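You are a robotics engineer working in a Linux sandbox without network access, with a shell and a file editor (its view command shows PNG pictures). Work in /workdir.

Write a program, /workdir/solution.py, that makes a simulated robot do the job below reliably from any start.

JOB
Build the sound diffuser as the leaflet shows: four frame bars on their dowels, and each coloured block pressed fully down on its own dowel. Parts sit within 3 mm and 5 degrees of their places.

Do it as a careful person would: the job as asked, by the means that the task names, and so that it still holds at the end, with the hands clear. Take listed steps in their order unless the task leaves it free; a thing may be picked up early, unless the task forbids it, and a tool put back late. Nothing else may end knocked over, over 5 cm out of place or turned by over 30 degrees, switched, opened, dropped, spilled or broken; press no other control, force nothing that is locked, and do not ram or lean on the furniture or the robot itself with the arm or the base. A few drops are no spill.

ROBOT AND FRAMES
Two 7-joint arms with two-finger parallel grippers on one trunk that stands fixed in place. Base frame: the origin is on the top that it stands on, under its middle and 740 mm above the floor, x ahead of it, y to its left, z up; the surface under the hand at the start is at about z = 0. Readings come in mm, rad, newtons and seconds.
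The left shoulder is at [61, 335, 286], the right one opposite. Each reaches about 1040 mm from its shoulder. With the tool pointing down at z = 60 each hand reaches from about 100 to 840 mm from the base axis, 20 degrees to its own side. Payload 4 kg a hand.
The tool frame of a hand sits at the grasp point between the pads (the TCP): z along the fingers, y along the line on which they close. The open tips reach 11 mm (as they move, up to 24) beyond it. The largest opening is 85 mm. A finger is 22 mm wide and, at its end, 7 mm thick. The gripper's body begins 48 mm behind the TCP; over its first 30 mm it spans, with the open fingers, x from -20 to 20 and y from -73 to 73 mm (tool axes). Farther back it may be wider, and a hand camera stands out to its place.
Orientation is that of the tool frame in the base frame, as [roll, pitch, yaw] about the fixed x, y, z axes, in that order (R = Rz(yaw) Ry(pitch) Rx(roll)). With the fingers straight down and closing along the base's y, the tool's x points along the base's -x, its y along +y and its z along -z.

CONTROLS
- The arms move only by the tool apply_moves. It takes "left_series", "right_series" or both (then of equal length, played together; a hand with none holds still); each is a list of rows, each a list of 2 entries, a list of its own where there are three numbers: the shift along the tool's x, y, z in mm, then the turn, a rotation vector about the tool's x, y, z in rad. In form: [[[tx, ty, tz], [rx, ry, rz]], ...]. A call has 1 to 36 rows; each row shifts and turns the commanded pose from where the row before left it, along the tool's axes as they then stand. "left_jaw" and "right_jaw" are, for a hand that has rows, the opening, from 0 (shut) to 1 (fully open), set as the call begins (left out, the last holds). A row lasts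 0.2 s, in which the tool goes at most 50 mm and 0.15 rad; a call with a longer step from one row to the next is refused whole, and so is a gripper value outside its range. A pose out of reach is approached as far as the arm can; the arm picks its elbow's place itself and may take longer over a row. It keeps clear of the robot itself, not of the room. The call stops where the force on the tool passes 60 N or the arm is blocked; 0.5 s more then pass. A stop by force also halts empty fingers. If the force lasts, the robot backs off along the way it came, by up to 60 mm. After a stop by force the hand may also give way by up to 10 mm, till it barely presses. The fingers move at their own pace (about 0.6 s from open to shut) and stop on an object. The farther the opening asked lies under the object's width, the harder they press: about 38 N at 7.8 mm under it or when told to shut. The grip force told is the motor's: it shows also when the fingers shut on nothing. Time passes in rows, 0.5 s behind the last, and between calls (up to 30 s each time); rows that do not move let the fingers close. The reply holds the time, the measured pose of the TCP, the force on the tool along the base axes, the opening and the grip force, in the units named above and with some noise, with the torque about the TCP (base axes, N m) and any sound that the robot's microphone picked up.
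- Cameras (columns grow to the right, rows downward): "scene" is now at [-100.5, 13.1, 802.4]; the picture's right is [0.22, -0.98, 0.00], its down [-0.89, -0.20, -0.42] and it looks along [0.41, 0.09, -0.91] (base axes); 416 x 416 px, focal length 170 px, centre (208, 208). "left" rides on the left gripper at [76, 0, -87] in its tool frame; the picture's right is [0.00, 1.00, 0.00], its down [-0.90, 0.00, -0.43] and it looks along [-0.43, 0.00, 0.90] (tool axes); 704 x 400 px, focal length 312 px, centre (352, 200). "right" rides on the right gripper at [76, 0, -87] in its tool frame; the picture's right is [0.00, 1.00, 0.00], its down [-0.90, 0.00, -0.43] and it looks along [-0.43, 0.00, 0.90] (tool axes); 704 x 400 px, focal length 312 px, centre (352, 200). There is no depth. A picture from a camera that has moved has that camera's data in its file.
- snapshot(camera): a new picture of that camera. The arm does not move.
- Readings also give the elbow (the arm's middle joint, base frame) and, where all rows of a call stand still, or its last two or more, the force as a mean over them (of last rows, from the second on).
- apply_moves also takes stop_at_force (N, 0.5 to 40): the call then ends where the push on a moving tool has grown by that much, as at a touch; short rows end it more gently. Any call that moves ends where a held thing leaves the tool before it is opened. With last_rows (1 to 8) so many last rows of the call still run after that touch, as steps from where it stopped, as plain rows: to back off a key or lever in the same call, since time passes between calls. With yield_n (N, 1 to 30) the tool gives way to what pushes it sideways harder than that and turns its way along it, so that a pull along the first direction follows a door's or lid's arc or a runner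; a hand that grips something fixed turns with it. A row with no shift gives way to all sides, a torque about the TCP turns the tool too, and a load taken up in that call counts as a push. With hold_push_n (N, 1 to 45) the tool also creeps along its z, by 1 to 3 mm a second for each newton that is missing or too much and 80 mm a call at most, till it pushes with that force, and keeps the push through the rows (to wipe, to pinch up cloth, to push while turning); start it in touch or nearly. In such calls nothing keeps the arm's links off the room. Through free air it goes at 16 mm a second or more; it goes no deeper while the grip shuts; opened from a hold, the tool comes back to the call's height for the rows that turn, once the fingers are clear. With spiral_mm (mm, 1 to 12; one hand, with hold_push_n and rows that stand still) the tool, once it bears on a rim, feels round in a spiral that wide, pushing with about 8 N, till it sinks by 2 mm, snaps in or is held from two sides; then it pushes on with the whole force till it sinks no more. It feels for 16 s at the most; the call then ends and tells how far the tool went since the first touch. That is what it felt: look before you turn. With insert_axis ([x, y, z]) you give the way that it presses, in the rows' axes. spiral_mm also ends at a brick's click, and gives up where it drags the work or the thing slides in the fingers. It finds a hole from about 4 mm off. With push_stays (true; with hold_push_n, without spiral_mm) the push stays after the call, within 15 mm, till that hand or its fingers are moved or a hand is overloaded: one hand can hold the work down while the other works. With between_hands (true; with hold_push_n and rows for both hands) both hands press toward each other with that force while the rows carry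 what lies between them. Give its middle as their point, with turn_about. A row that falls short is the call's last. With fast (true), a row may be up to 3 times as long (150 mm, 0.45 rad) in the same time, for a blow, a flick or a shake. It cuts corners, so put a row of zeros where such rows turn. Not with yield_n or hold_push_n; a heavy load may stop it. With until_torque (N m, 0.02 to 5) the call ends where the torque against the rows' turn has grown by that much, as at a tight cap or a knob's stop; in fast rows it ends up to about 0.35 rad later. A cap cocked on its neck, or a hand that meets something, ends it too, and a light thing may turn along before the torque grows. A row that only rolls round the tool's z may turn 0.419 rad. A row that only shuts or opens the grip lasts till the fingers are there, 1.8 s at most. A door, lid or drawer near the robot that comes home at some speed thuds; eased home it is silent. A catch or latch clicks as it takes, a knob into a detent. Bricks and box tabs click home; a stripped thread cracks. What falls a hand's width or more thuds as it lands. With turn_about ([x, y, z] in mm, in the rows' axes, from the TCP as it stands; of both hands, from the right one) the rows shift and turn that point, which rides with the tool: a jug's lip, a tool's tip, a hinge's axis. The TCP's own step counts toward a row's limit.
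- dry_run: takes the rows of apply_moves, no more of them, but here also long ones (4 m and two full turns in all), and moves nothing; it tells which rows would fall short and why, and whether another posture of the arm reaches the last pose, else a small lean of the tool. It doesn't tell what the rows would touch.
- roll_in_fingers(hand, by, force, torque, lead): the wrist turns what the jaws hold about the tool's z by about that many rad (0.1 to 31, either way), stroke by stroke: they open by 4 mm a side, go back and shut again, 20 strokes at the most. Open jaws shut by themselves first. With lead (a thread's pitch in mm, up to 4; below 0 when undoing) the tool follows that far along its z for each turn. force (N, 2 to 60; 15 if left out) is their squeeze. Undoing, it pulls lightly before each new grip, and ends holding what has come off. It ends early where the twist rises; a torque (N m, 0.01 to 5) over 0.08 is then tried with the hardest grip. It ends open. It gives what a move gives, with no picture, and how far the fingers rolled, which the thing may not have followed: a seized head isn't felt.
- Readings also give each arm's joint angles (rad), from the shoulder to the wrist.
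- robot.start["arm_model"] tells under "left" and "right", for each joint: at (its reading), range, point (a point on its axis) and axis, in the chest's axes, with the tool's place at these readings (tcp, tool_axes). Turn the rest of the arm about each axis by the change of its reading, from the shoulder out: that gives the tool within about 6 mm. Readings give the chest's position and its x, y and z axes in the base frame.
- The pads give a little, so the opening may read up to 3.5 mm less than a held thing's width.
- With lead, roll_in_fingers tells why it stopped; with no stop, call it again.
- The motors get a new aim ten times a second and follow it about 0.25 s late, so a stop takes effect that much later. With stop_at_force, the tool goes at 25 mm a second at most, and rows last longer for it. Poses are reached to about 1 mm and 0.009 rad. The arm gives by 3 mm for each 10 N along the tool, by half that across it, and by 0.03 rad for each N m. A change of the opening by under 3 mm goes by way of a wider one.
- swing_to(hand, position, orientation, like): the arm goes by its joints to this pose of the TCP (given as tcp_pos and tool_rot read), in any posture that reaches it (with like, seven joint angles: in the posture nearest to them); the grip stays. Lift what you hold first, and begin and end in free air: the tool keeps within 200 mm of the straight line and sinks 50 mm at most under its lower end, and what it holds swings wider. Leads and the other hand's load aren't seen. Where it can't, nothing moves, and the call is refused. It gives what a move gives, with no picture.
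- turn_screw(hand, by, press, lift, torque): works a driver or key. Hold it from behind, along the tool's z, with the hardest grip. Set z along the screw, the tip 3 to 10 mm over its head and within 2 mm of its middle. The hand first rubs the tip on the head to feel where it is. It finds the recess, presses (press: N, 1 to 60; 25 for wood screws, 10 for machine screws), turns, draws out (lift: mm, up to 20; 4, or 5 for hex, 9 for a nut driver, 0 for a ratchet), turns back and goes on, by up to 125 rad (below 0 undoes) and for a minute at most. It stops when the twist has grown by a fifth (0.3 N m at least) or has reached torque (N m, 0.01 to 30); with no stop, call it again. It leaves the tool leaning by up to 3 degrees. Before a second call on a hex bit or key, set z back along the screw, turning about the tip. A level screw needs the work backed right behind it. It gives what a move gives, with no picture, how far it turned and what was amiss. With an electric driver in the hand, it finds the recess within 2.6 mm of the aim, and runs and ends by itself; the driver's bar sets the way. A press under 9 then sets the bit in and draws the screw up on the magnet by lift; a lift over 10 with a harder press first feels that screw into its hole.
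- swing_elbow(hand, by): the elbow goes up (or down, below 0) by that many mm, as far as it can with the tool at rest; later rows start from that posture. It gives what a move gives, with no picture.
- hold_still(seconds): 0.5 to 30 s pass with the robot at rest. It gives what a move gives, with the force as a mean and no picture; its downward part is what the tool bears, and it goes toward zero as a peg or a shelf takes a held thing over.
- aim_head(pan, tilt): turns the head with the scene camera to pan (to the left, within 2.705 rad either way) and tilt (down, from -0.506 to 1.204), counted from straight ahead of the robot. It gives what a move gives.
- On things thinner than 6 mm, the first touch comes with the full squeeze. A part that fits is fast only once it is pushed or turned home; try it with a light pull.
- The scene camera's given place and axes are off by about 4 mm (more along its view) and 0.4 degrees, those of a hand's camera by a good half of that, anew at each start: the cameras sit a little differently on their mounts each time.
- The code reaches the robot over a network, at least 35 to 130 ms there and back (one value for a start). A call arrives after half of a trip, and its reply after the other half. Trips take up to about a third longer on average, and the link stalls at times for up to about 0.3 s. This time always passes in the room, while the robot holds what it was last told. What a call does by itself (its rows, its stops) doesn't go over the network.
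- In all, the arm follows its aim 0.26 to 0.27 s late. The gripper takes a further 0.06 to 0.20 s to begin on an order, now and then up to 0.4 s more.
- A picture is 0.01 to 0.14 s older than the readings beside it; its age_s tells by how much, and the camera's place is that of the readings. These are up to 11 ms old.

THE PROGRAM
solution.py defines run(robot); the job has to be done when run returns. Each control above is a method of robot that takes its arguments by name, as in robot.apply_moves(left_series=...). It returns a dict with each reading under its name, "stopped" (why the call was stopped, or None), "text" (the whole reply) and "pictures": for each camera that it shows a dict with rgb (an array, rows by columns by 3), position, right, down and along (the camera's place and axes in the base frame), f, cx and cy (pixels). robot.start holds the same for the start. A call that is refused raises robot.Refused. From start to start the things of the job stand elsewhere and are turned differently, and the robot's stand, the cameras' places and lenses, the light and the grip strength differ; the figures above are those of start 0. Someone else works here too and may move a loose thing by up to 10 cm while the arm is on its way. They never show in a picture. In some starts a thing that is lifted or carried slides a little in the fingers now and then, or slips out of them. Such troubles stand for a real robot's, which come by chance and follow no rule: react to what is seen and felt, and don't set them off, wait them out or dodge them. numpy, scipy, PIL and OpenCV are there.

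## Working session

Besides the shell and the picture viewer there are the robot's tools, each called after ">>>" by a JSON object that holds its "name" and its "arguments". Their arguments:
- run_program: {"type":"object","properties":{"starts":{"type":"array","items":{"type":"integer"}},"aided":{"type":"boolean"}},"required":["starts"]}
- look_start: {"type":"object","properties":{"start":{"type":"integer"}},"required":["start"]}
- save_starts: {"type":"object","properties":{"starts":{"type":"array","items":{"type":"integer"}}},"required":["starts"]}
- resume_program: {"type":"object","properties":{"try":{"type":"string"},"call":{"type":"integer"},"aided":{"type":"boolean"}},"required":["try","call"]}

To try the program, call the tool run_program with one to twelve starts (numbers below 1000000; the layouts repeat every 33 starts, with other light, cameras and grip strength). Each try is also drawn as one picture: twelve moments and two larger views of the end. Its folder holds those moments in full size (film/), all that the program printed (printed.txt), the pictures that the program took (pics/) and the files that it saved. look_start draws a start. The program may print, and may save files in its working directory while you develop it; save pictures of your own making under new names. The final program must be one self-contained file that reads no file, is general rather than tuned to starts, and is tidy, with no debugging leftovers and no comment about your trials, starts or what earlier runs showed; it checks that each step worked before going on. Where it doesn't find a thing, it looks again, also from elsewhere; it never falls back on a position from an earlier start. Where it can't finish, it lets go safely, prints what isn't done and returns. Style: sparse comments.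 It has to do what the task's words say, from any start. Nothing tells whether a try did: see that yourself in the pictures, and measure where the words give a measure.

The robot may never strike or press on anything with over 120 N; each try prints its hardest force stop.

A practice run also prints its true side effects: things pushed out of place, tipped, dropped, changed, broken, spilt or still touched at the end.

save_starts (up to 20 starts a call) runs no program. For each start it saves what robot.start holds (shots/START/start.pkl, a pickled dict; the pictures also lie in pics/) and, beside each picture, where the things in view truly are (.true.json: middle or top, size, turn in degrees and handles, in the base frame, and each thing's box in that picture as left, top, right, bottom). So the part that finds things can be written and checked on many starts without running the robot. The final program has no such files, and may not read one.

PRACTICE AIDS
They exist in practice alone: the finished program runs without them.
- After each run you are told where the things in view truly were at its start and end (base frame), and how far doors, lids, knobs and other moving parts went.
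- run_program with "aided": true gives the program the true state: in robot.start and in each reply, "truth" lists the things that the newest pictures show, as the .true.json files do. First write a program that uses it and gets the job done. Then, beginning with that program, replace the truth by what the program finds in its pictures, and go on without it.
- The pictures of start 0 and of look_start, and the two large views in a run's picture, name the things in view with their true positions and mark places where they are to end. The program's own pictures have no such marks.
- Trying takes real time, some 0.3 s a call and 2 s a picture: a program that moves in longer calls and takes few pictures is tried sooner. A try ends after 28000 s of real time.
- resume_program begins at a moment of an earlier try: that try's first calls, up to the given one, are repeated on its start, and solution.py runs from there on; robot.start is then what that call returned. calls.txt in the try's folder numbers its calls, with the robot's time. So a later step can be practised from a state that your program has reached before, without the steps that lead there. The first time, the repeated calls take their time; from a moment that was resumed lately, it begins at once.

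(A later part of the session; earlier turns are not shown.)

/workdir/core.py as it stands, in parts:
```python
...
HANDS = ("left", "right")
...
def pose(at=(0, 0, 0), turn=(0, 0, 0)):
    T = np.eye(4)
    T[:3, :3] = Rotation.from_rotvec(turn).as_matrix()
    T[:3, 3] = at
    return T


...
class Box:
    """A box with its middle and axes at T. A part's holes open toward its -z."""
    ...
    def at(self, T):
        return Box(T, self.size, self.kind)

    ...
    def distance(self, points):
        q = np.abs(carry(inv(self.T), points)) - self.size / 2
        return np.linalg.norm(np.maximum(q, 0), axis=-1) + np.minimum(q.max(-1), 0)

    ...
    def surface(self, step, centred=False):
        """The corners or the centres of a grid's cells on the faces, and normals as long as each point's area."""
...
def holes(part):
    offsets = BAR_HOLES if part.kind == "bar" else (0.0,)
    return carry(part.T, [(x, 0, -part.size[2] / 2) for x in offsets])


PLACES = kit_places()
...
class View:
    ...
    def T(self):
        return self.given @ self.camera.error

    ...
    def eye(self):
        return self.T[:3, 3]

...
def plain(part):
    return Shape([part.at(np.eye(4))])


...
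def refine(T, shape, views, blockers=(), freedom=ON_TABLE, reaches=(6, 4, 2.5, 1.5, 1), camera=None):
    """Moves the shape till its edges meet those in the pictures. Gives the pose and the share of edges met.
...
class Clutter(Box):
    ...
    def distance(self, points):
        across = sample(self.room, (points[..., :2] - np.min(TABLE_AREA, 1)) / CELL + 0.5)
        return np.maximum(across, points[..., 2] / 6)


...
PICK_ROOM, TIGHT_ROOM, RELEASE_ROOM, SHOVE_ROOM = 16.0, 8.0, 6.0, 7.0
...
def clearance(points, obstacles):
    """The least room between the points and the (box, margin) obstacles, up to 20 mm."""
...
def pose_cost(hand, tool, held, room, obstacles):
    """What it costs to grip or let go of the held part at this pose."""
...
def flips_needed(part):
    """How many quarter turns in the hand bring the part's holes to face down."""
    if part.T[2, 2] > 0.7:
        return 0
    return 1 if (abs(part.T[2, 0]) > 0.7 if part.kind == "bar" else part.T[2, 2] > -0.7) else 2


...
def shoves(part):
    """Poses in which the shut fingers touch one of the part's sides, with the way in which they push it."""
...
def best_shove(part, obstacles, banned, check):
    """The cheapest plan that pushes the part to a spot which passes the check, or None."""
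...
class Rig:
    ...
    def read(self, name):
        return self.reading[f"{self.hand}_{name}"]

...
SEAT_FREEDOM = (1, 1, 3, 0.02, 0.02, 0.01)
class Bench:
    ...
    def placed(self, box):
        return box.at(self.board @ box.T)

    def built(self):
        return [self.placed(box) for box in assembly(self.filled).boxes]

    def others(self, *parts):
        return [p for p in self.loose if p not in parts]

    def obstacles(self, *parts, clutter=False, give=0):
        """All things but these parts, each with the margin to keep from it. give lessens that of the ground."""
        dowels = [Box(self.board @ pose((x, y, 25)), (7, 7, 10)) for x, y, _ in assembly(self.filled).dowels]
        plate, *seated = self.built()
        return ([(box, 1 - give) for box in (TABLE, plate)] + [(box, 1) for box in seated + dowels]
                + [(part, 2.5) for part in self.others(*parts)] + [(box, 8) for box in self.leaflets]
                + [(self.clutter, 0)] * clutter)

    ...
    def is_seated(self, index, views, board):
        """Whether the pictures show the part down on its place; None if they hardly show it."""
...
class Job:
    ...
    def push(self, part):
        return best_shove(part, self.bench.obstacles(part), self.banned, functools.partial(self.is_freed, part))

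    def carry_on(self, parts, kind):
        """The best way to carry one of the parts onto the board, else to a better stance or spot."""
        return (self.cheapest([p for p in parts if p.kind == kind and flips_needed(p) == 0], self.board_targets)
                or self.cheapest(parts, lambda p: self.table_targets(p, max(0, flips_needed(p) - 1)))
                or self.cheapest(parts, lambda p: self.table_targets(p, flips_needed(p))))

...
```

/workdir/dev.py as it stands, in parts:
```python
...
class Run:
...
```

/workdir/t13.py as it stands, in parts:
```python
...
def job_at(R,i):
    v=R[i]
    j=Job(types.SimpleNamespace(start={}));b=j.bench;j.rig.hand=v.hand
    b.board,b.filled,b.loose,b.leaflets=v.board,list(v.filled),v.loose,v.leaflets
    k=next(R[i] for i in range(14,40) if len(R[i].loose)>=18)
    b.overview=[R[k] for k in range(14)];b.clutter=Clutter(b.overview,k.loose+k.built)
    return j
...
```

View /workdir/tmp/m1.png

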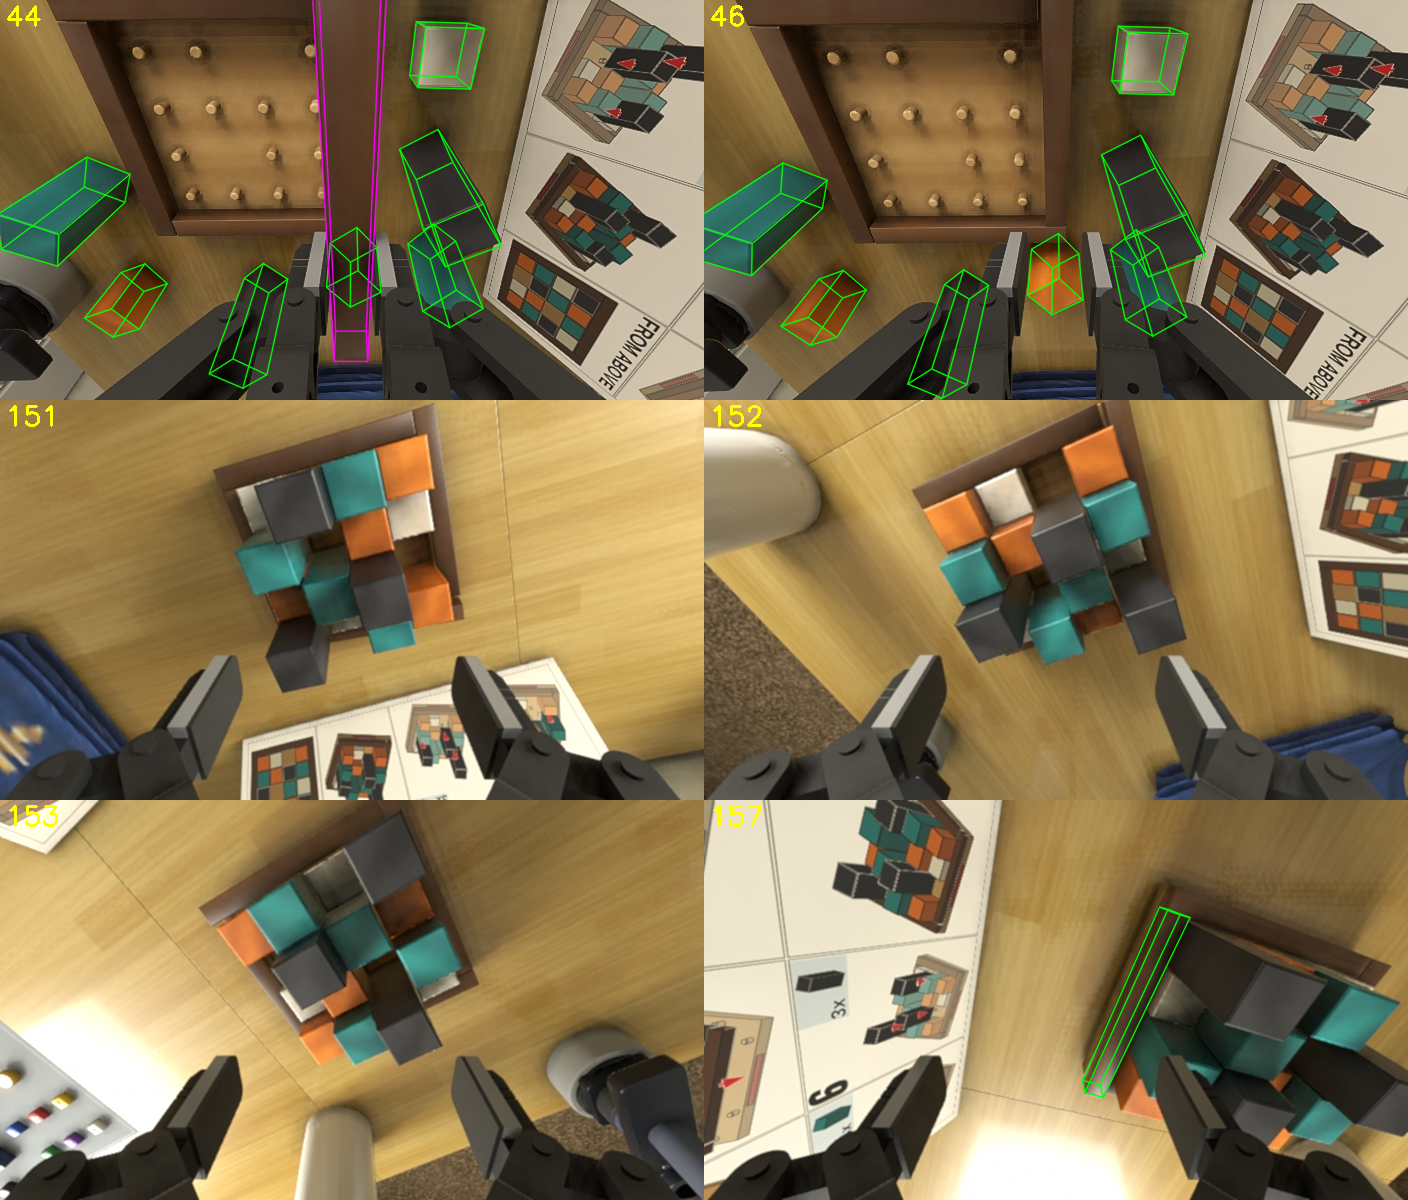

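View /workdir/tmp/m.png

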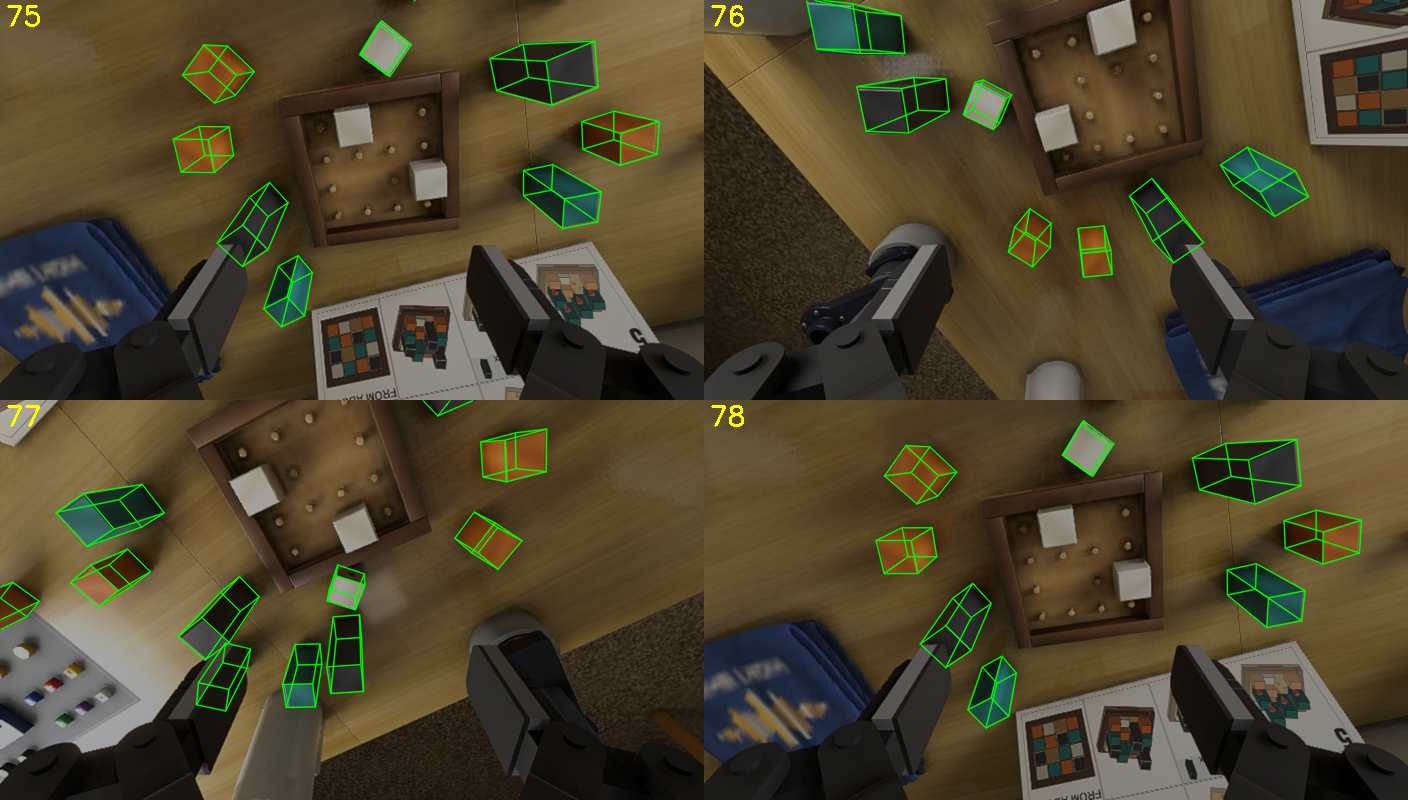

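```bash
cd /workdir && cat > t30.py <<'E'
import glob,re,numpy as np,os
rows=[]
for f in sorted(glob.glob('runs/0[12]*/log.txt')):
    if int(f[5:8])<16: continue
    L=open(f).read().splitlines();cur=None
    for l in L:
        if l.startswith('PLAN'): cur=dict(run=f[5:-8],kind=l.split()[1],press=[],taps=0,down=[],seated=[]);rows.append(cur)
        elif cur is None: continue
        elif l.startswith('  press'):
            m=re.match(r'  press (\S+) (.*?)\s*\[(.*?)\] \[(.*?)\]',l);cur['press'].append((float(m[1]),'snap' in m[2],eval(m[3])[2],np.round(np.linalg.norm(eval(m[4])[:2]),2)))
        elif l.startswith('  tap'): cur['taps']+=1
        elif l.startswith('  down'): cur['down'].append(float(l.split()[1]))
        elif l.startswith('  RESID'): cur['resid']=l[l.index('['):l.index(']')+1]
        elif l.startswith('  seated') and len(cur['seated'])<2: cur['seated'].append(l[l.index(']')+1:].split()[0])
for kind in ('bar','white','orange','teal','black'):
    B=[r for r in rows if r['kind']==kind and r['press']]
    h=np.array([r['press'][-1][0] for r in B])
    print(kind,len(B),'snap',sum(r['press'][-1][1] for r in B),'taps',sum(r['taps']>0 for r in B),'height pct',np.percentile(h,[0,5,50,95,100]).round(1),'npress',np.bincount([len(r['press']) for r in B]))
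    for r in B:
        if r['taps'] or r['press'][-1][0]>1.5 or (kind!='bar' and not r['press'][-1][1]): print('  ',r['run'],r['taps'],r['down'],[(a,int(b),c,float(d)) for a,b,c,d in r['press']],r.get('resid'),r['seated'])
E
python t30.py | cut -c1-230
```

```text
bar 163 snap 0 taps 31 height pct [-3.2 -1.4 -0.2  1.3  3.6] npress [  0 141  18   0   4]
   016_start11 1 [9.3, 0.91] [(-1.5, 0, 12.9, 0.13)] [1.19 0.69 1.1 ] ['0.86']
   016_start18 3 [9.19, 5.43] [(-0.63, 0, 2.4, 0.07), (-0.63, 0, 13.1, 0.09)] [-0.37 -0.14  0.  ] ['0.87']
   016_start18 1 [10.03, 3.63] [(-0.58, 0, 9.3, 0.1)] [ 0.28 -1.2   0.59] ['0.55']
   016_start19 2 [9.0, 1.8] [(-0.31, 0, 7.4, 0.12)] [ 1.32 -0.22  0.3 ] ['0.34']
   018_start22 1 [9.79, 2.5] [(-0.4, 0, 12.7, 0.2)] [-0.24 -0.24  0.4 ] ['0.49']
   018_start22 8 [12.66, 3.59] [(-0.6, 0, 5.0, 0.26)] [ 3.43 -1.03  1.16] ['0.66']
   018_start23 1 [11.47, 3.07] [(1.3, 0, 10.0, 0.14)] [-0.36 -0.27 -1.3 ] ['1.1']
   018_start23 1 [9.87, 2.57] [(0.05, 0, 8.7, 0.24)] [-0.01 -0.71 -0.05] ['0.46']
   018_start23 0 [4.38] [(4.08, 0, 18.2, 0.25), (3.99, 0, 17.3, 0.19), (3.89, 0, 20.2, 0.22), (3.61, 0, 20.9, 0.31)] [ 0.71 -0.46 -1.08] ['3.56']
   018_start28 4 [9.33, 2.22] [(-0.67, 0, 8.2, 0.1)] [-1.44 -0.    0.89] ['1.94']
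   018_start29 0 [4.8] [(3.04, 0, 8.6, 0.34), (3.04, 0, 11.4, 0.33), (2.9, 0, 17.4, 0.26), (2.89, 0, 20.0, 0.27)] [ 0.18 -0.67 -2.89] ['0.92']
   018_start29 4 [9.5, 3.5] [(0.19, 0, 6.8, 0.03)] [ 0.71 -1.54 -0.4 ] ['1.46']
   019_start30 1 [9.49, 1.64] [(-0.46, 0, 11.5, 0.11)] [-0.04 -0.38  0.46] ['3.35']
   019_start30 0 [5.76] [(5.16, 0, 15.6, 0.08), (5.03, 0, 16.5, 0.04), (4.74, 0, 19.6, 0.07), (3.43, 0, 20.3, 0.06)] [-0.05  0.18 -3.44] ['1.43']
   019_start31 4 [9.3, 1.9] [(-1.06, 0, 10.7, 0.18)] [1.19 0.38 0.73] ['2.13']
   019_start35 4 [11.4, 3.52] [(1.25, 0, 12.5, 0.05)] [-1.36 -0.75 -1.25] ['2.04']
   019_start35 7 [10.25, 3.26] [(0.46, 0, 7.8, 0.04)] [ 1.19 -0.91 -0.74] ['1.43']
   019_start36 1 [9.61, 4.73] [(0.55, 0, 4.7, 0.28)] [-0.61  0.03 -0.65] ['2.33']
   019_start36 13 [9.18, 2.97] [(-0.92, 0, 9.1, 0.22)] [ 3.42  0.77 -0.09] ['2.32']
   019_start41 1 [8.21, 3.82] [(-1.89, 0, 2.2, 0.06), (-1.89, 0, 13.0, 0.12)] [-0.63 -0.18  1.91] ['1.74']
   019_start42 1 [10.34, 3.17] [(0.91, 0, 8.3, 0.19)] [-0.45  0.05 -1.01] ['1.38']
   019_start51 1 [10.81, 2.01] [(0.88, 0, 15.5, 0.11)] [-0.02 -0.35 -0.88] ['1.33']
   019_start52 4 [11.38, 1.88] [(1.15, 0, 12.6, 0.24)] [-0.96 -0.92 -1.16] ['2.2']
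   020_start39 1 [8.56, 2.84] [(-1.44, 0, 3.9, 0.04), (-1.44, 0, 10.4, 0.08)] [-0.73  0.35  1.59] ['0.39']
   020_start40 4 [10.58, 2.48] [(0.58, 0, 8.9, 0.18)] [ 0.84  0.23 -0.71] ['1.89']
   020_start43 1 [9.46, 3.26] [(-0.24, 0, 2.7, 0.06), (-0.24, 0, 9.9, 0.1)] [-0.74  0.32 -0.05] ['4.38']
   020_start53 4 [10.24, 3.04] [(0.28, 0, 7.5, 0.13)] [-0.83 -0.25 -0.15] ['1.74']
   021_start45 4 [8.75, 3.75] [(-1.17, 0, 5.1, 0.27)] [-2.07 -0.51  1.39] ['3.42']
   021_start47 15 [8.95, 8.96, 2.94] [(-1.04, 0, 7.7, 0.11)] [ 3.68 -0.66 -0.03] ['1.49']
   021_start48 1 [7.78, 3.08] [(-1.25, 0, 8.7, 0.42)] [0.9  0.53 1.25] ['1.15']
   021_start48 4 [8.1, 2.15] [(-1.25, 0, 10.7, 0.08)] [-0.14  1.06  1.34] ['1.3']
   022_start12 1 [8.26, 2.46] [(-0.34, 0, 8.5, 0.04)] [ 0.02 -0.43  0.34] ['4.56', '1.59']
   022_start12 1 [8.14, 4.41] [(3.79, 0, 13.5, 0.28), (3.78, 0, 14.5, 0.23), (3.64, 0, 20.5, 0.23), (3.53, 0, 22.7, 0.18)] [-2.26  1.12 -3.41] ['1.93']
   022_start32 4 [9.26, 4.24] [(-0.45, 0, 3.6, 0.04), (-0.45, 0, 12.4, 0.06)] [-0.04  1.27  0.36] ['1.23']
white 117 snap 117 taps 18 height pct [-2.4 -0.9 -0.1  1.   1.5] npress [  0 114   3]
   016_start16 4 [7.52, 3.62] [(-0.28, 1, 7.0, 0.1)] [0.72 0.77 0.27] []
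   016_start18 3 [7.84, 5.54] [(1.04, 0, 3.8, 0.1), (0.03, 1, 11.8, 0.15)] [ 1.91  3.07 -0.23] []
   018_start23 1 [7.99, 3.49] [(0.69, 1, 9.3, 0.08)] [ 0.29  0.21 -0.69] []
   018_start24 1 [7.69, 2.09] [(-0.41, 1, 14.3, 0.15)] [-0.28  0.13  0.46] []
   018_start27 2 [8.18, 1.98] [(0.29, 1, 14.1, 0.27)] [ 0.99 -0.13 -0.28] []
   019_start30 3 [7.69, 1.38] [(-2.42, 1, 8.1, 0.28)] [ 0.62 -0.84  2.82] []
   019_start30 4 [8.14, 2.04] [(-0.46, 1, 9.1, 0.14)] [-0.77  1.13  0.45] []
   019_start36 1 [7.04, 3.35] [(0.15, 1, 9.8, 0.08)] [-0.27  0.22 -0.11] []
   019_start38 3 [8.17, 4.67] [(-0.24, 1, 4.2, 0.11)] [ 1.49 -1.08  0.23] []
   019_start38 3 [6.8, 2.79] [(-0.51, 0, 8.0, 0.07), (-2.21, 1, 12.2, 0.06)] [-1.01 -1.1   2.38] []
   019_start51 4 [7.81, 2.62] [(0.02, 1, 8.2, 0.11)] [-0.29 -1.1  -0.03] []
   019_start52 1 [6.66, 1.67] [(-0.83, 1, 13.8, 0.04)] [-0.48  0.01  1.02] []
   019_start54 4 [7.38, 3.08] [(-0.62, 1, 7.3, 0.21)] [-0.58 -0.07  0.7 ] []
   021_start46 3 [8.57, 3.87] [(0.96, 1, 11.2, 0.09)] [ 0.78  1.15 -0.84] []
   021_start47 4 [8.03, 3.82] [(0.13, 1, 10.0, 0.13)] [-0.37  1.97 -0.13] []
   021_start48 4 [7.02, 2.13] [(-0.84, 1, 9.2, 0.14)] [-1.01 -0.26  1.42] []
   022_start12 1 [7.0, 1.11] [(-0.16, 1, 17.4, 0.22)] [-0.17  0.24  0.26] []
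   022_start7 7 [6.72, 3.42] [(-0.59, 1, 6.9, 0.11)] [-0.26  1.6   0.64] []
orange 151 snap 150 taps 34 height pct [-2.8 -1.4 -0.2  1.   2.1] npress [  0 144   6   0   1]
   016_start11 3 [8.85, 4.75] [(0.46, 1, 6.7, 0.05)] [ 0.96  1.12 -0.45] []
   016_start16 1 [7.86, 3.06] [(0.36, 1, 10.0, 0.19)] [ 0.13  0.14 -0.36] []
   016_start16 2 [6.84, 0.94] [(-1.36, 1, 11.6, 0.1)] [0.7  0.69 1.26] []
   016_start19 0 [3.27] [(1.97, 1, 10.0, 0.28)] [ 0.5   0.53 -1.87] []
   018_start22 3 [8.57, 0.76] [(-1.44, 1, 8.9, 0.22)] [0.81 1.3  1.83] []
   018_start23 1 [8.19, 0.19] [(0.09, 1, 14.7, 0.22)] [-0.22  0.09 -0.09] []
   018_start23 1 [6.6, 3.3] [(-0.4, 1, 8.7, 0.11)] [-0.13  0.12  0.42] []
   018_start24 1 [6.61, 2.82] [(-0.69, 1, 9.9, 0.12)] [-0.1  -0.43  0.71] []
   018_start27 1 [7.39, 3.99] [(-0.31, 1, 6.4, 0.19)] [-0.15  0.02  0.31] []
   018_start28 4 [6.8, 1.5] [(-1.2, 1, 7.0, 0.15)] [-0.4  -0.12  1.2 ] []
   018_start28 3 [7.53, 2.37] [(-1.22, 1, 9.1, 0.08)] [-0.74 -0.14  1.98] []
   018_start29 1 [6.79, 4.19] [(-1.21, 1, 4.4, 0.12)] [-0.77  0.03  1.21] []
   019_start30 1 [8.83, 2.13] [(1.23, 1, 15.4, 0.12)] [ 0.3  -0.05 -1.23] []
   019_start30 4 [8.2, 2.11] [(-0.59, 0, 11.1, 0.22), (-2.8, 1, 13.7, 0.13)] [-1.26 -0.4   2.79] []
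   019_start30 1 [17.94, 2.84] [(0.24, 1, 10.2, 0.18)] [-0.38 -0.04 -0.18] []
   019_start31 1 [7.85, 4.25] [(0.25, 1, 6.2, 0.14)] [-0.59 -0.27 -0.35] []
   019_start35 1 [7.41, 1.81] [(0.31, 1, 12.9, 0.09)] [ 0.5   0.28 -0.31] []
   019_start37 6 [7.55, 2.25] [(-0.15, 1, 9.9, 0.14)] [-0.86  0.17  0.15] []
   019_start38 13 [6.59, 2.14] [(-0.46, 0, 4.7, 0.21), (-1.36, 1, 10.2, 0.07)] [ 1.04 -1.12  1.37] []
   019_start38 13 [7.02, 3.83] [(0.23, 1, 6.5, 0.04)] [-0.65 -0.14  0.17] []
   019_start42 2 [6.61, 0.91] [(-0.69, 1, 8.2, 0.11)] [2.63 0.52 0.7 ] []
   019_start51 1 [7.57, 0.47] [(0.37, 1, 12.8, 0.15)] [ 0.55 -0.89 -0.47] []
   019_start51 3 [7.4, 4.3] [(-0.6, 1, 1.8, 0.43)] [-0.92 -0.46  0.7 ] []
   019_start51 1 [8.21, 4.51] [(0.51, 1, 3.4, 0.06)] [ 0.13 -0.3  -0.51] []
   020_start40 1 [8.11, 0.41] [(0.41, 1, 15.6, 0.28)] [ 0.02  0.34 -0.41] []
   020_start40 13 [7.14, 3.02] [(-0.08, 1, 5.2, 0.01)] [-0.68  0.55  0.08] []
   020_start40 1 [7.85, 2.85] [(0.05, 1, 9.7, 0.07)] [-0.07 -0.42 -0.06] []
   020_start43 1 [7.29, 2.69] [(-0.42, 1, 6.7, 0.17)] [-0.94  0.13  0.41] []
   020_start44 4 [7.01, 3.11] [(-1.29, 1, 4.9, 0.16)] [-0.65  0.47  1.29] []
   020_start53 1 [7.27, -0.84] [(-0.83, 1, 24.9, 0.09)] [ 0.33 -1.3   0.79] []
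   020_start54 0 [4.26] [(2.06, 1, 12.8, 0.09)] [ 0.18  0.12 -2.06] []
   021_start46 1 [7.58, -0.22] [(-0.22, 1, 21.3, 0.07)] [-0.47  0.32  0.22] []
   021_start48 1 [7.36, 3.46] [(0.06, 1, 5.7, 0.04)] [-0.54  0.15 -0.06] []
   022_start12 0 [2.82] [(1.02, 0, 18.1, 0.11), (0.92, 0, 18.6, 0.18), (0.73, 0, 25.4, 0.28), (0.63, 0, 28.2, 0.29)] [-0.6   0.38 -1.25] ['1.59']
   022_start2 3 [7.9, 2.49] [(0.69, 1, 9.5, 0.05)] [ 0.46  1.14 -0.69] []
   022_start5 4 [7.15, 3.25] [(-1.05, 1, 3.9, 0.15)] [-0.59  0.88  1.04] []
   022_start5 1 [8.72, 0.62] [(-1.87, 1, 14.5, 0.06)] [0.72 0.74 1.78] []
teal 147 snap 147 taps 25 height pct [-2.8 -1.5 -0.3  0.9  2.8] npress [  0 139   6   0   2]
   016_start16 4 [6.69, 2.48] [(-1.02, 1, 9.8, 0.08)] [-0.83  0.54  1.01] []
   016_start18 1 [7.34, 2.13] [(-0.37, 1, 10.7, 0.2)] [ 0.9  -0.77  0.36] []
   016_start18 2 [17.99, 6.69, 1.79] [(-0.41, 1, 8.6, 0.21)] [-0.22 -0.28  0.41] []
   018_start22 1 [7.1, -0.9] [(-1.0, 1, 13.1, 0.22)] [ 0.01 -0.25  0.9 ] []
   018_start27 1 [6.74, -0.06] [(-0.86, 1, 12.2, 0.22)] [ 0.61 -0.45  0.79] []
   018_start29 4 [7.44, 0.92] [(-0.18, 1, 9.5, 0.21)] [-0.18  0.9   0.17] []
   019_start30 1 [33.09, 3.29] [(-1.91, 1, 4.2, 0.07)] [-0.41 -0.39  1.91] []
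   019_start30 0 [3.22] [(3.22, 1, 14.6, 0.17), (3.22, 1, 14.6, 0.17), (2.81, 1, 16.3, 0.15), (2.81, 1, 15.6, 0.16)] [-1.63 -0.59 -2.79] ['0.96']
   019_start31 1 [7.8, 3.51] [(0.2, 1, 7.0, 0.06)] [-0.56 -0.22 -0.2 ] []
   019_start35 1 [7.77, -0.43] [(-0.43, 1, 12.8, 0.26)] [-1.05  0.73  0.43] []
   019_start35 3 [7.12, 1.72] [(-1.08, 1, 10.6, 0.27)] [ 0.47 -0.37  1.09] []
   019_start38 6 [7.19, 3.58] [(-0.52, 1, 4.5, 0.1)] [-0.98 -0.01  0.51] []
   019_start41 4 [7.49, 4.18] [(0.68, 0, 2.3, 0.24), (-0.42, 1, 4.1, 0.04)] [-0.92 -0.59  0.55] []
   019_start41 1 [8.62, 3.12] [(0.92, 1, 10.5, 0.08)] [ 0.42  0.39 -0.92] []
   019_start42 1 [7.5, 2.6] [(0.0, 1, 8.3, 0.11)] [-0.13 -0.07 -0.  ] []
   019_start51 1 [7.79, -0.91] [(-1.81, 1, 17.3, 0.15)] [0.74 0.28 1.81] []
   020_start53 2 [58.79, 6.68, 1.18] [(-1.42, 1, 14.6, 0.24)] [0.67 0.14 1.42] []
   020_start54 1 [6.67, 3.17] [(-0.93, 1, 3.9, 0.14)] [-0.19  0.28  0.93] []
   021_start45 3 [7.86, 2.66] [(-0.04, 1, 10.6, 0.04)] [ 0.33 -0.21  0.04] []
   021_start47 4 [6.75, 0.96] [(-0.74, 1, 11.4, 0.08)] [-0.46 -0.24  0.74] []
   021_start47 1 [7.24, -0.36] [(-0.36, 1, 18.8, 0.21)] [-0.34 -0.    0.37] []
   021_start50 1 [7.84, 1.94] [(0.14, 1, 11.7, 0.26)] [-0.39 -0.17 -0.14] []
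   022_start2 2 [8.34, 1.15] [(-0.16, 1, 17.8, 0.1)] [-0.06  0.08  0.16] []
   022_start32 1 [7.23, 1.65] [(-0.15, 1, 8.9, 0.16)] [0.22 0.6  0.16] []
   022_start32 1 [7.58, 3.6] [(-0.21, 1, 9.8, 0.09)] [-0.34  1.48  0.22] []
   022_start5 6 [7.08, 2.19] [(-1.32, 1, 10.9, 0.01)] [0.25 0.11 1.32] []
black 108 snap 108 taps 20 height pct [-2.6 -1.6 -0.3  0.6  1.2] npress [  0 102   5   1]
   016_start11 1 [6.64, -0.36] [(-0.36, 1, 18.4, 0.13)] [-0.11 -0.15  0.36] []
   016_start11 1 [7.4, 4.3] [(-0.2, 1, 7.4, 0.11)] [-0.92  0.11  0.2 ] ['0.85', '0.99']
   016_start16 1 [7.66, 3.16] [(-0.04, 1, 9.2, 0.1)] [-0.33 -0.47  0.04] []
   018_start22 2 [17.33, 7.13, 1.14] [(-0.37, 1, 14.2, 0.16)] [-0.3  -0.16  0.36] []
   018_start22 2 [7.55, 0.35] [(-0.45, 1, 11.2, 0.19)] [-0.82  0.64  0.45] []
   018_start29 1 [17.78, 3.77] [(-0.83, 1, 8.2, 0.12)] [-0.13 -0.02  0.83] []
   019_start30 1 [15.82, 3.22] [(0.02, 0, 3.0, 0.02), (-0.88, 1, 10.2, 0.17)] [-0.6  -0.24  0.88] []
   019_start35 2 [7.3, 1.9] [(-0.4, 1, 12.3, 0.1)] [0.45 0.32 0.4 ] ['0.36', '0.48']
   019_start36 1 [7.65, 0.25] [(0.25, 1, 21.0, 0.19)] [-0.74  0.56 -0.25] []
   019_start37 4 [8.02, 4.43] [(0.43, 1, 1.0, 0.15)] [-0.61 -0.27 -0.42] []
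   019_start37 1 [7.68, 2.99] [(-0.41, 1, 5.1, 0.01)] [-0.06  1.05  0.42] ['1.03', '0.41']
   020_start40 1 [18.4, 3.19] [(0.0, 1, 7.6, 0.12)] [-0.04 -0.11 -0.  ] []
   020_start43 4 [6.86, 2.95] [(-0.65, 1, 5.9, 0.11)] [-1.04  0.42  0.65] ['1.76', '1.15']
   020_start53 1 [6.86, 2.66] [(-0.83, 1, 5.8, 0.14)] [-0.31 -0.28  0.97] ['1.07', '1.5']
   020_start54 3 [6.86, -1.14] [(-1.54, 1, 19.1, 0.08)] [-1.   -0.97  1.53] []
   020_start54 2 [7.12, 1.83] [(-0.58, 1, 17.0, 0.17)] [-0.01 -0.81  0.58] ['0.52', '0.47']
   021_start48 1 [7.61, -0.1] [(-0.1, 1, 13.7, 0.28)] [ 1.03 -0.01  0.09] []
   021_start48 3 [8.15, 3.03] [(0.33, 1, 5.3, 0.17)] [ 0.14 -0.83 -0.34] ['0.84', '0.54']
   022_start5 1 [7.4, 3.87] [(0.38, 1, 7.5, 0.13)] [-0.41  0.79 -0.26] ['0.89', '0.73']
   022_start7 1 [7.02, -0.89] [(-0.88, 1, 17.4, 0.24)] [-0.75 -0.28  0.88] ['1.07', '0.61']
```

```bash
cd /workdir && cat t22.py; cat t13.py | head -30
```

```text
from t13 import *
R=Run('019_start37');j=job_at(R,20);b=j.bench;kind=sys.argv[1];st=int(sys.argv[2]);rng=np.random.default_rng(0)
b.loose=[]
for x in range(200,-1,-40):
    row=''
    for y in range(480,-20,-40):
        p=standing(kind,STANCES[st],x,y,rng.uniform(0,6.3));b.loose=[p]
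        if min(c.distance(p.surface(9)[0]).min() for c in COLUMNS+[HEAD_POLE])<8:row+=' # ';continue
        plan=next(filter(None,j.moves(kind)),None)
        row+=' . ' if not plan else (' P' if isinstance(plan,Shove) else ' '+plan.hand[0])+('+' if plan.place is not None or flips_needed(p.at(plan.target))<flips_needed(p) else '-')
    print(x,'\t',row,flush=True)
from dev import *
import types
def job_at(R,i):
    v=R[i]
    j=Job(types.SimpleNamespace(start={}));b=j.bench;j.rig.hand=v.hand
    b.board,b.filled,b.loose,b.leaflets=v.board,list(v.filled),v.loose,v.leaflets
    k=next(R[i] for i in range(14,40) if len(R[i].loose)>=18)
    b.overview=[R[k] for k in range(14)];b.clutter=Clutter(b.overview,k.loose+k.built)
    return j
def chain(j,p):
    t=time.time();out=[];saved=[(o,o.T) for o in j.bench.loose];ok=False
    for n in range(10):
        plan=next(filter(None,j.moves(p.kind)),None)
        if not plan:out.append('NONE');break
        out.append(f"{'' if plan.part is p else plan.part.kind+'-'}{'push-'*isinstance(plan,Shove)}{plan.hand[0]}{flips_needed(plan.part)}>{flips_needed(plan.part.at(plan.target))}({plan.cost:.1f})");plan.part.T=plan.target
        if plan.place is not None:ok=True;break
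    for o,T in saved:o.T=T
    print(p.kind,p.middle.round(),round(yaw_of(p.T),2),' '.join(out),round(time.time()-t),flush=True);return ok
if __name__=='__main__':
    R=Run(sys.argv[1]);j=job_at(R,int(sys.argv[2]));rng=np.random.default_rng(1);kind=sys.argv[3]
    p=[q for q in j.bench.loose if q.kind==kind][0]
    j.bench.loose=[q for q in j.bench.loose if q.kind!=kind or q is p]
    if not int(sys.argv[4]):chain(j,p)
    for trial in range(int(sys.argv[4])):
        while True:
            q=standing(kind,STANCES[rng.choice([0,3,4,5] if kind=='bar' else [1,2,3,4,5])],rng.uniform(0,560),rng.uniform(-450,500),rng.uniform(0,6.3))
            c=clearance(q.surface(9)[0],j.bench.obstacles(p)[1:])
            if -1<c<8 and j.bench.clutter.distance(q.corners()).min()>0 and not behind(j.bench.leaflets,q) and min(robot_room(h,q.surface(9)[0]) for h in HANDS)>-15:break
        p.T=q.T;chain(j,p)
```

```bash
cd /workdir && cat > t31.py <<'E'
from t13 import *
import re,os
# three-view seated offsets from logs
offs={'bar':[], 'block':[]}
for f in sorted(glob.glob('runs/0[12]*/log.txt')):
    if int(f[5:8])<16: continue
    L=open(f).read().splitlines()
    for n,l in enumerate(L):
        if l.startswith('  seated') and not L[n-1].startswith('  board'):
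            i=int(l.split()[1]);o,s,_,c=map(float,l[l.index(']')+1:].split())
            if c>=20: offs['bar' if i<4 else 'block'].append((o,s,f[5:-8],i,c))
for k,v in offs.items():
    print(k,len(v),np.percentile([x[0] for x in v],[50,90,99]),sorted(v)[-6:],sorted(v,key=lambda x:x[1])[:4])
core.note=lambda *a:print('   ',*[np.round(x,2) if not isinstance(x,str) else x for x in a])
R=Run('022_start12');L=open(R.dir+'/log.txt').read().splitlines();pic=0;starts=[]
for l in L:
    if l.strip().startswith('pic'):pic=int(l.split()[1])
    if l.startswith('SETBACK') and pic>46 and pic<150:starts.append(pic+1)
for s in starts:
    j=job_at(R,s+2);V=[R[s+k] for k in range(3)];print(s,[v.eye.round() for v in V])
    for i in range(4):j.bench.is_seated(i,V,j.bench.board)
E
python t31.py
```

```text
bar 149 [0.83 1.47 2.83] [(1.93, 1.0, '019_start38', 1, 49.0), (1.99, 0.94, '021_start49', 1, 71.0), (2.18, 0.99, '021_start49', 2, 94.0), (2.39, 1.0, '019_start31', 3, 53.0), (3.24, 0.94, '018_start24', 1, 52.0), (7.49, 0.95, '022_start12', 1, 112.0)] [(0.59, 0.76, '018_start24', 0, 62.0), (1.05, 0.82, '019_start31', 2, 115.0), (0.53, 0.84, '020_start44', 0, 63.0), (1.01, 0.84, '020_start53', 0, 77.0)]
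block 501 [1.02 2.04 3.01] [(3.01, 0.8, '020_start44', 12, 94.0), (3.02, 0.88, '020_start53', 17, 158.0), (3.08, 0.86, '018_start24', 17, 187.0), (3.21, 0.96, '018_start23', 12, 130.0), (3.25, 0.84, '019_start42', 17, 190.0), (3.33, 1.0, '020_start53', 5, 24.0)] [(1.51, 0.73, '019_start31', 8, 41.0), (3.01, 0.8, '020_start44', 12, 94.0), (0.11, 0.82, '019_start42', 7, 28.0), (0.92, 0.82, '020_start43', 8, 45.0)]
53 [array([270., 133., 383.]), array([387., 160., 383.]), array([344., 273., 382.])]
      seated 0 [-0.76  0.22  1.31] 1.71 0.92 0.81 210
      seated 1 [ 1.12 -0.77  6.38] 9.49 0.9 0.9 256
      seated 2 [0.52 0.31 1.07] 1.36 0.89 0.9 245
      seated 3 [-0.35  0.61  0.1 ] 0.98 0.97 0.97 202
71 [array([272., 132., 381.]), array([388., 159., 382.]), array([346., 271., 382.])]
      seated 0 [-0.4   0.39  1.94] 2.02 0.75 0.63 202
      seated 1 [0.83 0.4  2.43] 3.32 0.85 0.88 235
      seated 2 [-0.08  0.12  1.76] 2.07 0.81 0.82 252
      seated 3 [-0.57  0.22  0.28] 0.77 0.86 0.86 194
131 [array([198.,  76., 382.]), array([318.,  66., 382.]), array([311., 185., 383.])]
      seated 0 [-0.27  0.3   0.51] 0.93 1.0 0.99 103
      seated 1 [ 1.35 -0.8   3.04] 4.71 0.96 1.0 51
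      seated 2 [-0.08  0.34 -0.16] 0.47 0.92 0.91 69
      seated 3 [-0.13  0.33  0.36] 0.58 0.95 0.94 108
```

```bash
cd /workdir && cat > t32.py <<'E'
from t13 import *
R=Run('022_start26');j=job_at(R,78);b=j.bench
p=[q for q in b.loose if q.kind=='white'][0];print(p.T.round(2),flips_needed(p))
print([(o.kind,round(o.distance(p.surface(5)[0]).min(),1)) for o in b.built()+b.others(p) if o.distance(p.middle)<120])
for label,loose in (('all',b.loose),('alone',[p])):
    b.loose=loose
    print(label,'carry',j.carry_on([p],'white'),'push',j.push(p),'push nocheck',best_shove(p,b.obstacles(p),[],lambda T:True))
    nothing=Box(np.eye(4),(0,0,0));obs=b.obstacles(p);pts=p.surface(9)[0]
    beside=[(box,min(0,box.distance(pts).min())-1.5) for box,_ in obs]
    seen={}
    for (own,tool,way),hand in itertools.product(shoves(p),HANDS):
        c=pose_cost(hand,pose(-SHOVE_ROOM*way)@tool,nothing,0,obs)
        k=tuple(way.round(2)[:2]);seen[k]=min(seen.get(k,(math.inf,)),(c,clearance(pts+15*way,beside)))
    print(seen)
E
python t32.py
```

```text
[[  0.78   0.01  -0.63 196.94]
 [  0.63  -0.01   0.78 138.68]
 [  0.    -1.    -0.01  17.97]
 [  0.     0.     0.     1.  ]] 1
[('board', np.float64(5.3)), ('bar', np.float64(42.1)), ('bar', np.float64(5.7)), ('bar', np.float64(87.1)), ('white', np.float64(35.1)), ('black', np.float64(26.7)), ('teal', np.float64(85.4)), ('black', np.float64(94.2))]
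all carry None push None push nocheck None
{(np.float64(0.78), np.float64(0.63)): (np.float64(1.8201458286491305), np.float64(-3.163788901485674)), (np.float64(-0.78), np.float64(-0.63)): (inf,), (np.float64(-0.63), np.float64(0.78)): (inf,), (np.float64(0.63), np.float64(-0.78)): (inf,)}
alone carry None push None push nocheck None
{(np.float64(0.78), np.float64(0.63)): (np.float64(0.10352364150196142), np.float64(-3.163788901485674)), (np.float64(-0.78), np.float64(-0.63)): (inf,), (np.float64(-0.63), np.float64(0.78)): (inf,), (np.float64(0.63), np.float64(-0.78)): (np.float64(0.10352364150196142), np.float64(-4.257491990388218))}
```

```bash
cd /workdir && cat > t33.py <<'E'
from t13 import *
R=Run('022_start12')
def hyp(j,V,index,free=SEAT_FREEDOM,reaches=(3,2,1.2,1)):
    b=j.bench;place=b.placed(PLACES[index]);bl=b.loose+[b.placed(PLACES[i]) for i in b.filled if i!=index];out=[]
    for lift,tilt in ((0,0),(9,0),(5.5,.07),(5.5,-.07)):
        T,s,c=refine(place.T@pose((0,0,lift),(0,tilt,0)),plain(place),V,bl,free,reaches)
        out.append('%.2f:%s'%(s,(holes(place.at(T))-holes(place))[:,2].round(1)))
    print(index,c,*out)
for ids in ([46],[53,54,55],[71,72,73],[131,132,133],[151,152,153],[46,71],[46,72],[46,73]):
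    j=job_at(R,max(ids[-1],47));V=[R[k] for k in ids];print(ids)
    for i in range(4):hyp(j,V,i,(1,1,3,.01,.04,.01),(2,1.5,1,.7))
E
python t33.py
```

```text
[46]
0 88 0.98:[2.  1.1] 0.69:[10.2  8.2] 0.83:[5.4 1.6] 0.60:[3.  9.6]
1 84 0.99:[2.5 0.5] 0.95:[5.6 5. ] 0.97:[6.6 0.1] 0.98:[2.1 4.8]
2 44 0.94:[0.6 0. ] 0.84:[8.6 8.2] 0.88:[8.6 1.7] 0.93:[2.6 7.5]
3 109 0.99:[ 0.6 -0.4] 0.40:[9.1 7.6] 0.46:[7.6 1.2] 0.46:[2.2 8.7]
[53, 54, 55]
0 215 0.92:[1.4 0.9] 0.74:[3.5 6.6] 0.88:[ 4.5 -0.7] 0.79:[0.6 5.2]
1 244 0.80:[-1.5  0.9] 0.84:[9.9 6.6] 0.89:[12.1  1.9] 0.87:[3.6 5.8]
2 256 0.86:[1.2 0.8] 0.85:[3.4 3.2] 0.86:[3.  0.9] 0.91:[1.2 2.3]
3 219 0.97:[ 0.3 -0.1] 0.72:[1.9 5.5] 0.96:[ 1.  -0.2] 0.96:[0.4 0.5]
[71, 72, 73]
0 200 0.73:[1.9 1.8] 0.61:[2.8 3.7] 0.74:[ 1.6 -2.4] 0.66:[1.5 3.7]
1 245 0.85:[3.1 1.6] 0.89:[11.6  3. ] 0.89:[11.9  1.9] 0.81:[3.9 6.1]
2 259 0.81:[1.8 1.2] 0.83:[2.7 2.2] 0.83:[2.6 1. ] 0.83:[1.8 2.1]
3 198 0.86:[0.2 0.4] 0.84:[0.9 0.9] 0.86:[1.2 0.1] 0.86:[0.1 1.3]
[131, 132, 133]
0 147 1.00:[0.5 0.5] 0.95:[6.1 6. ] 1.00:[1.9 0.3] 0.98:[0.3 4.6]
1 51 1.00:[8.  1.7] 1.00:[10.4  4.2] 1.00:[10.4  1.8] 0.95:[6.1 6.2]
2 69 0.92:[ 0.1 -0.4] 0.54:[6.3 5.1] 0.93:[ 2.5 -0.2] 0.93:[0.6 2.5]
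3 102 0.96:[0.5 0.1] 0.75:[4.2 8.3] 0.98:[ 1.5 -0.6] 0.99:[-0.1  2.4]
[151, 152, 153]
0 43 1.00:[-0.6 -0. ] 0.47:[7.2 7.3] 0.94:[6.1 0.9] 0.23:[-0.5  7.2]
1 107 0.91:[9.9 1.9] 0.93:[10.7  2.7] 0.94:[10.9  1.7] 0.93:[9.  3.1]
2 125 0.96:[-1.6 -0.3] 0.79:[5.4 3.4] 0.86:[ 6.3 -0.3] 0.84:[-0.4  4. ]
3 70 0.91:[-0.  -1.8] 0.74:[11.9  9.3] 0.71:[12.2  3.1] 0.77:[0.  6.8]
[46, 71]
0 144 0.95:[1.7 1.4] 0.69:[10.5  9.6] 0.77:[ 5.1 -0.2] 0.72:[1.9 8.7]
1 156 0.87:[3.2 1.9] 0.91:[10.  4.] 0.91:[10.6  2.2] 0.83:[3.7 7.8]
2 119 0.83:[0.5 0.7] 0.86:[0.9 1.2] 0.86:[0.8 0.7] 0.85:[0.7 1.3]
3 175 0.96:[0.6 0.2] 0.59:[10.7  8.5] 0.68:[6.6 0.7] 0.58:[1.5 7.8]
[46, 72]
0 172 0.96:[1.6 1.1] 0.66:[12.2 11.5] 0.80:[5.9 1.2] 0.69:[ 2.6 10.1]
1 181 0.95:[3.4 1.3] 0.94:[6.4 4.3] 0.94:[6.8 0.8] 0.95:[3.5 3.7]
2 119 0.71:[0.9 0.6] 0.69:[2.8 1.1] 0.68:[ 4.8 -0.1] 0.70:[0.8 1.5]
3 185 0.87:[ 0.4 -0. ] 0.38:[8.3 8. ] 0.56:[6.9 1.8] 0.52:[1.9 6.5]
[46, 73]
0 148 0.71:[0.8 0.2] 0.40:[10.5  9.7] 0.50:[6.5 1.4] 0.48:[2.  9.3]
1 156 0.90:[3.5 0.2] 0.94:[4.7 4. ] 0.92:[6.  0.1] 0.90:[2.3 4.9]
2 133 0.81:[ 0.4 -0. ] 0.86:[4.1 7.2] 0.83:[3.6 0.9] 0.83:[2.4 7.2]
3 179 1.00:[ 0.3 -0. ] 0.45:[8.5 8.8] 0.71:[6.2 0.8] 0.59:[2.  7.3]
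```

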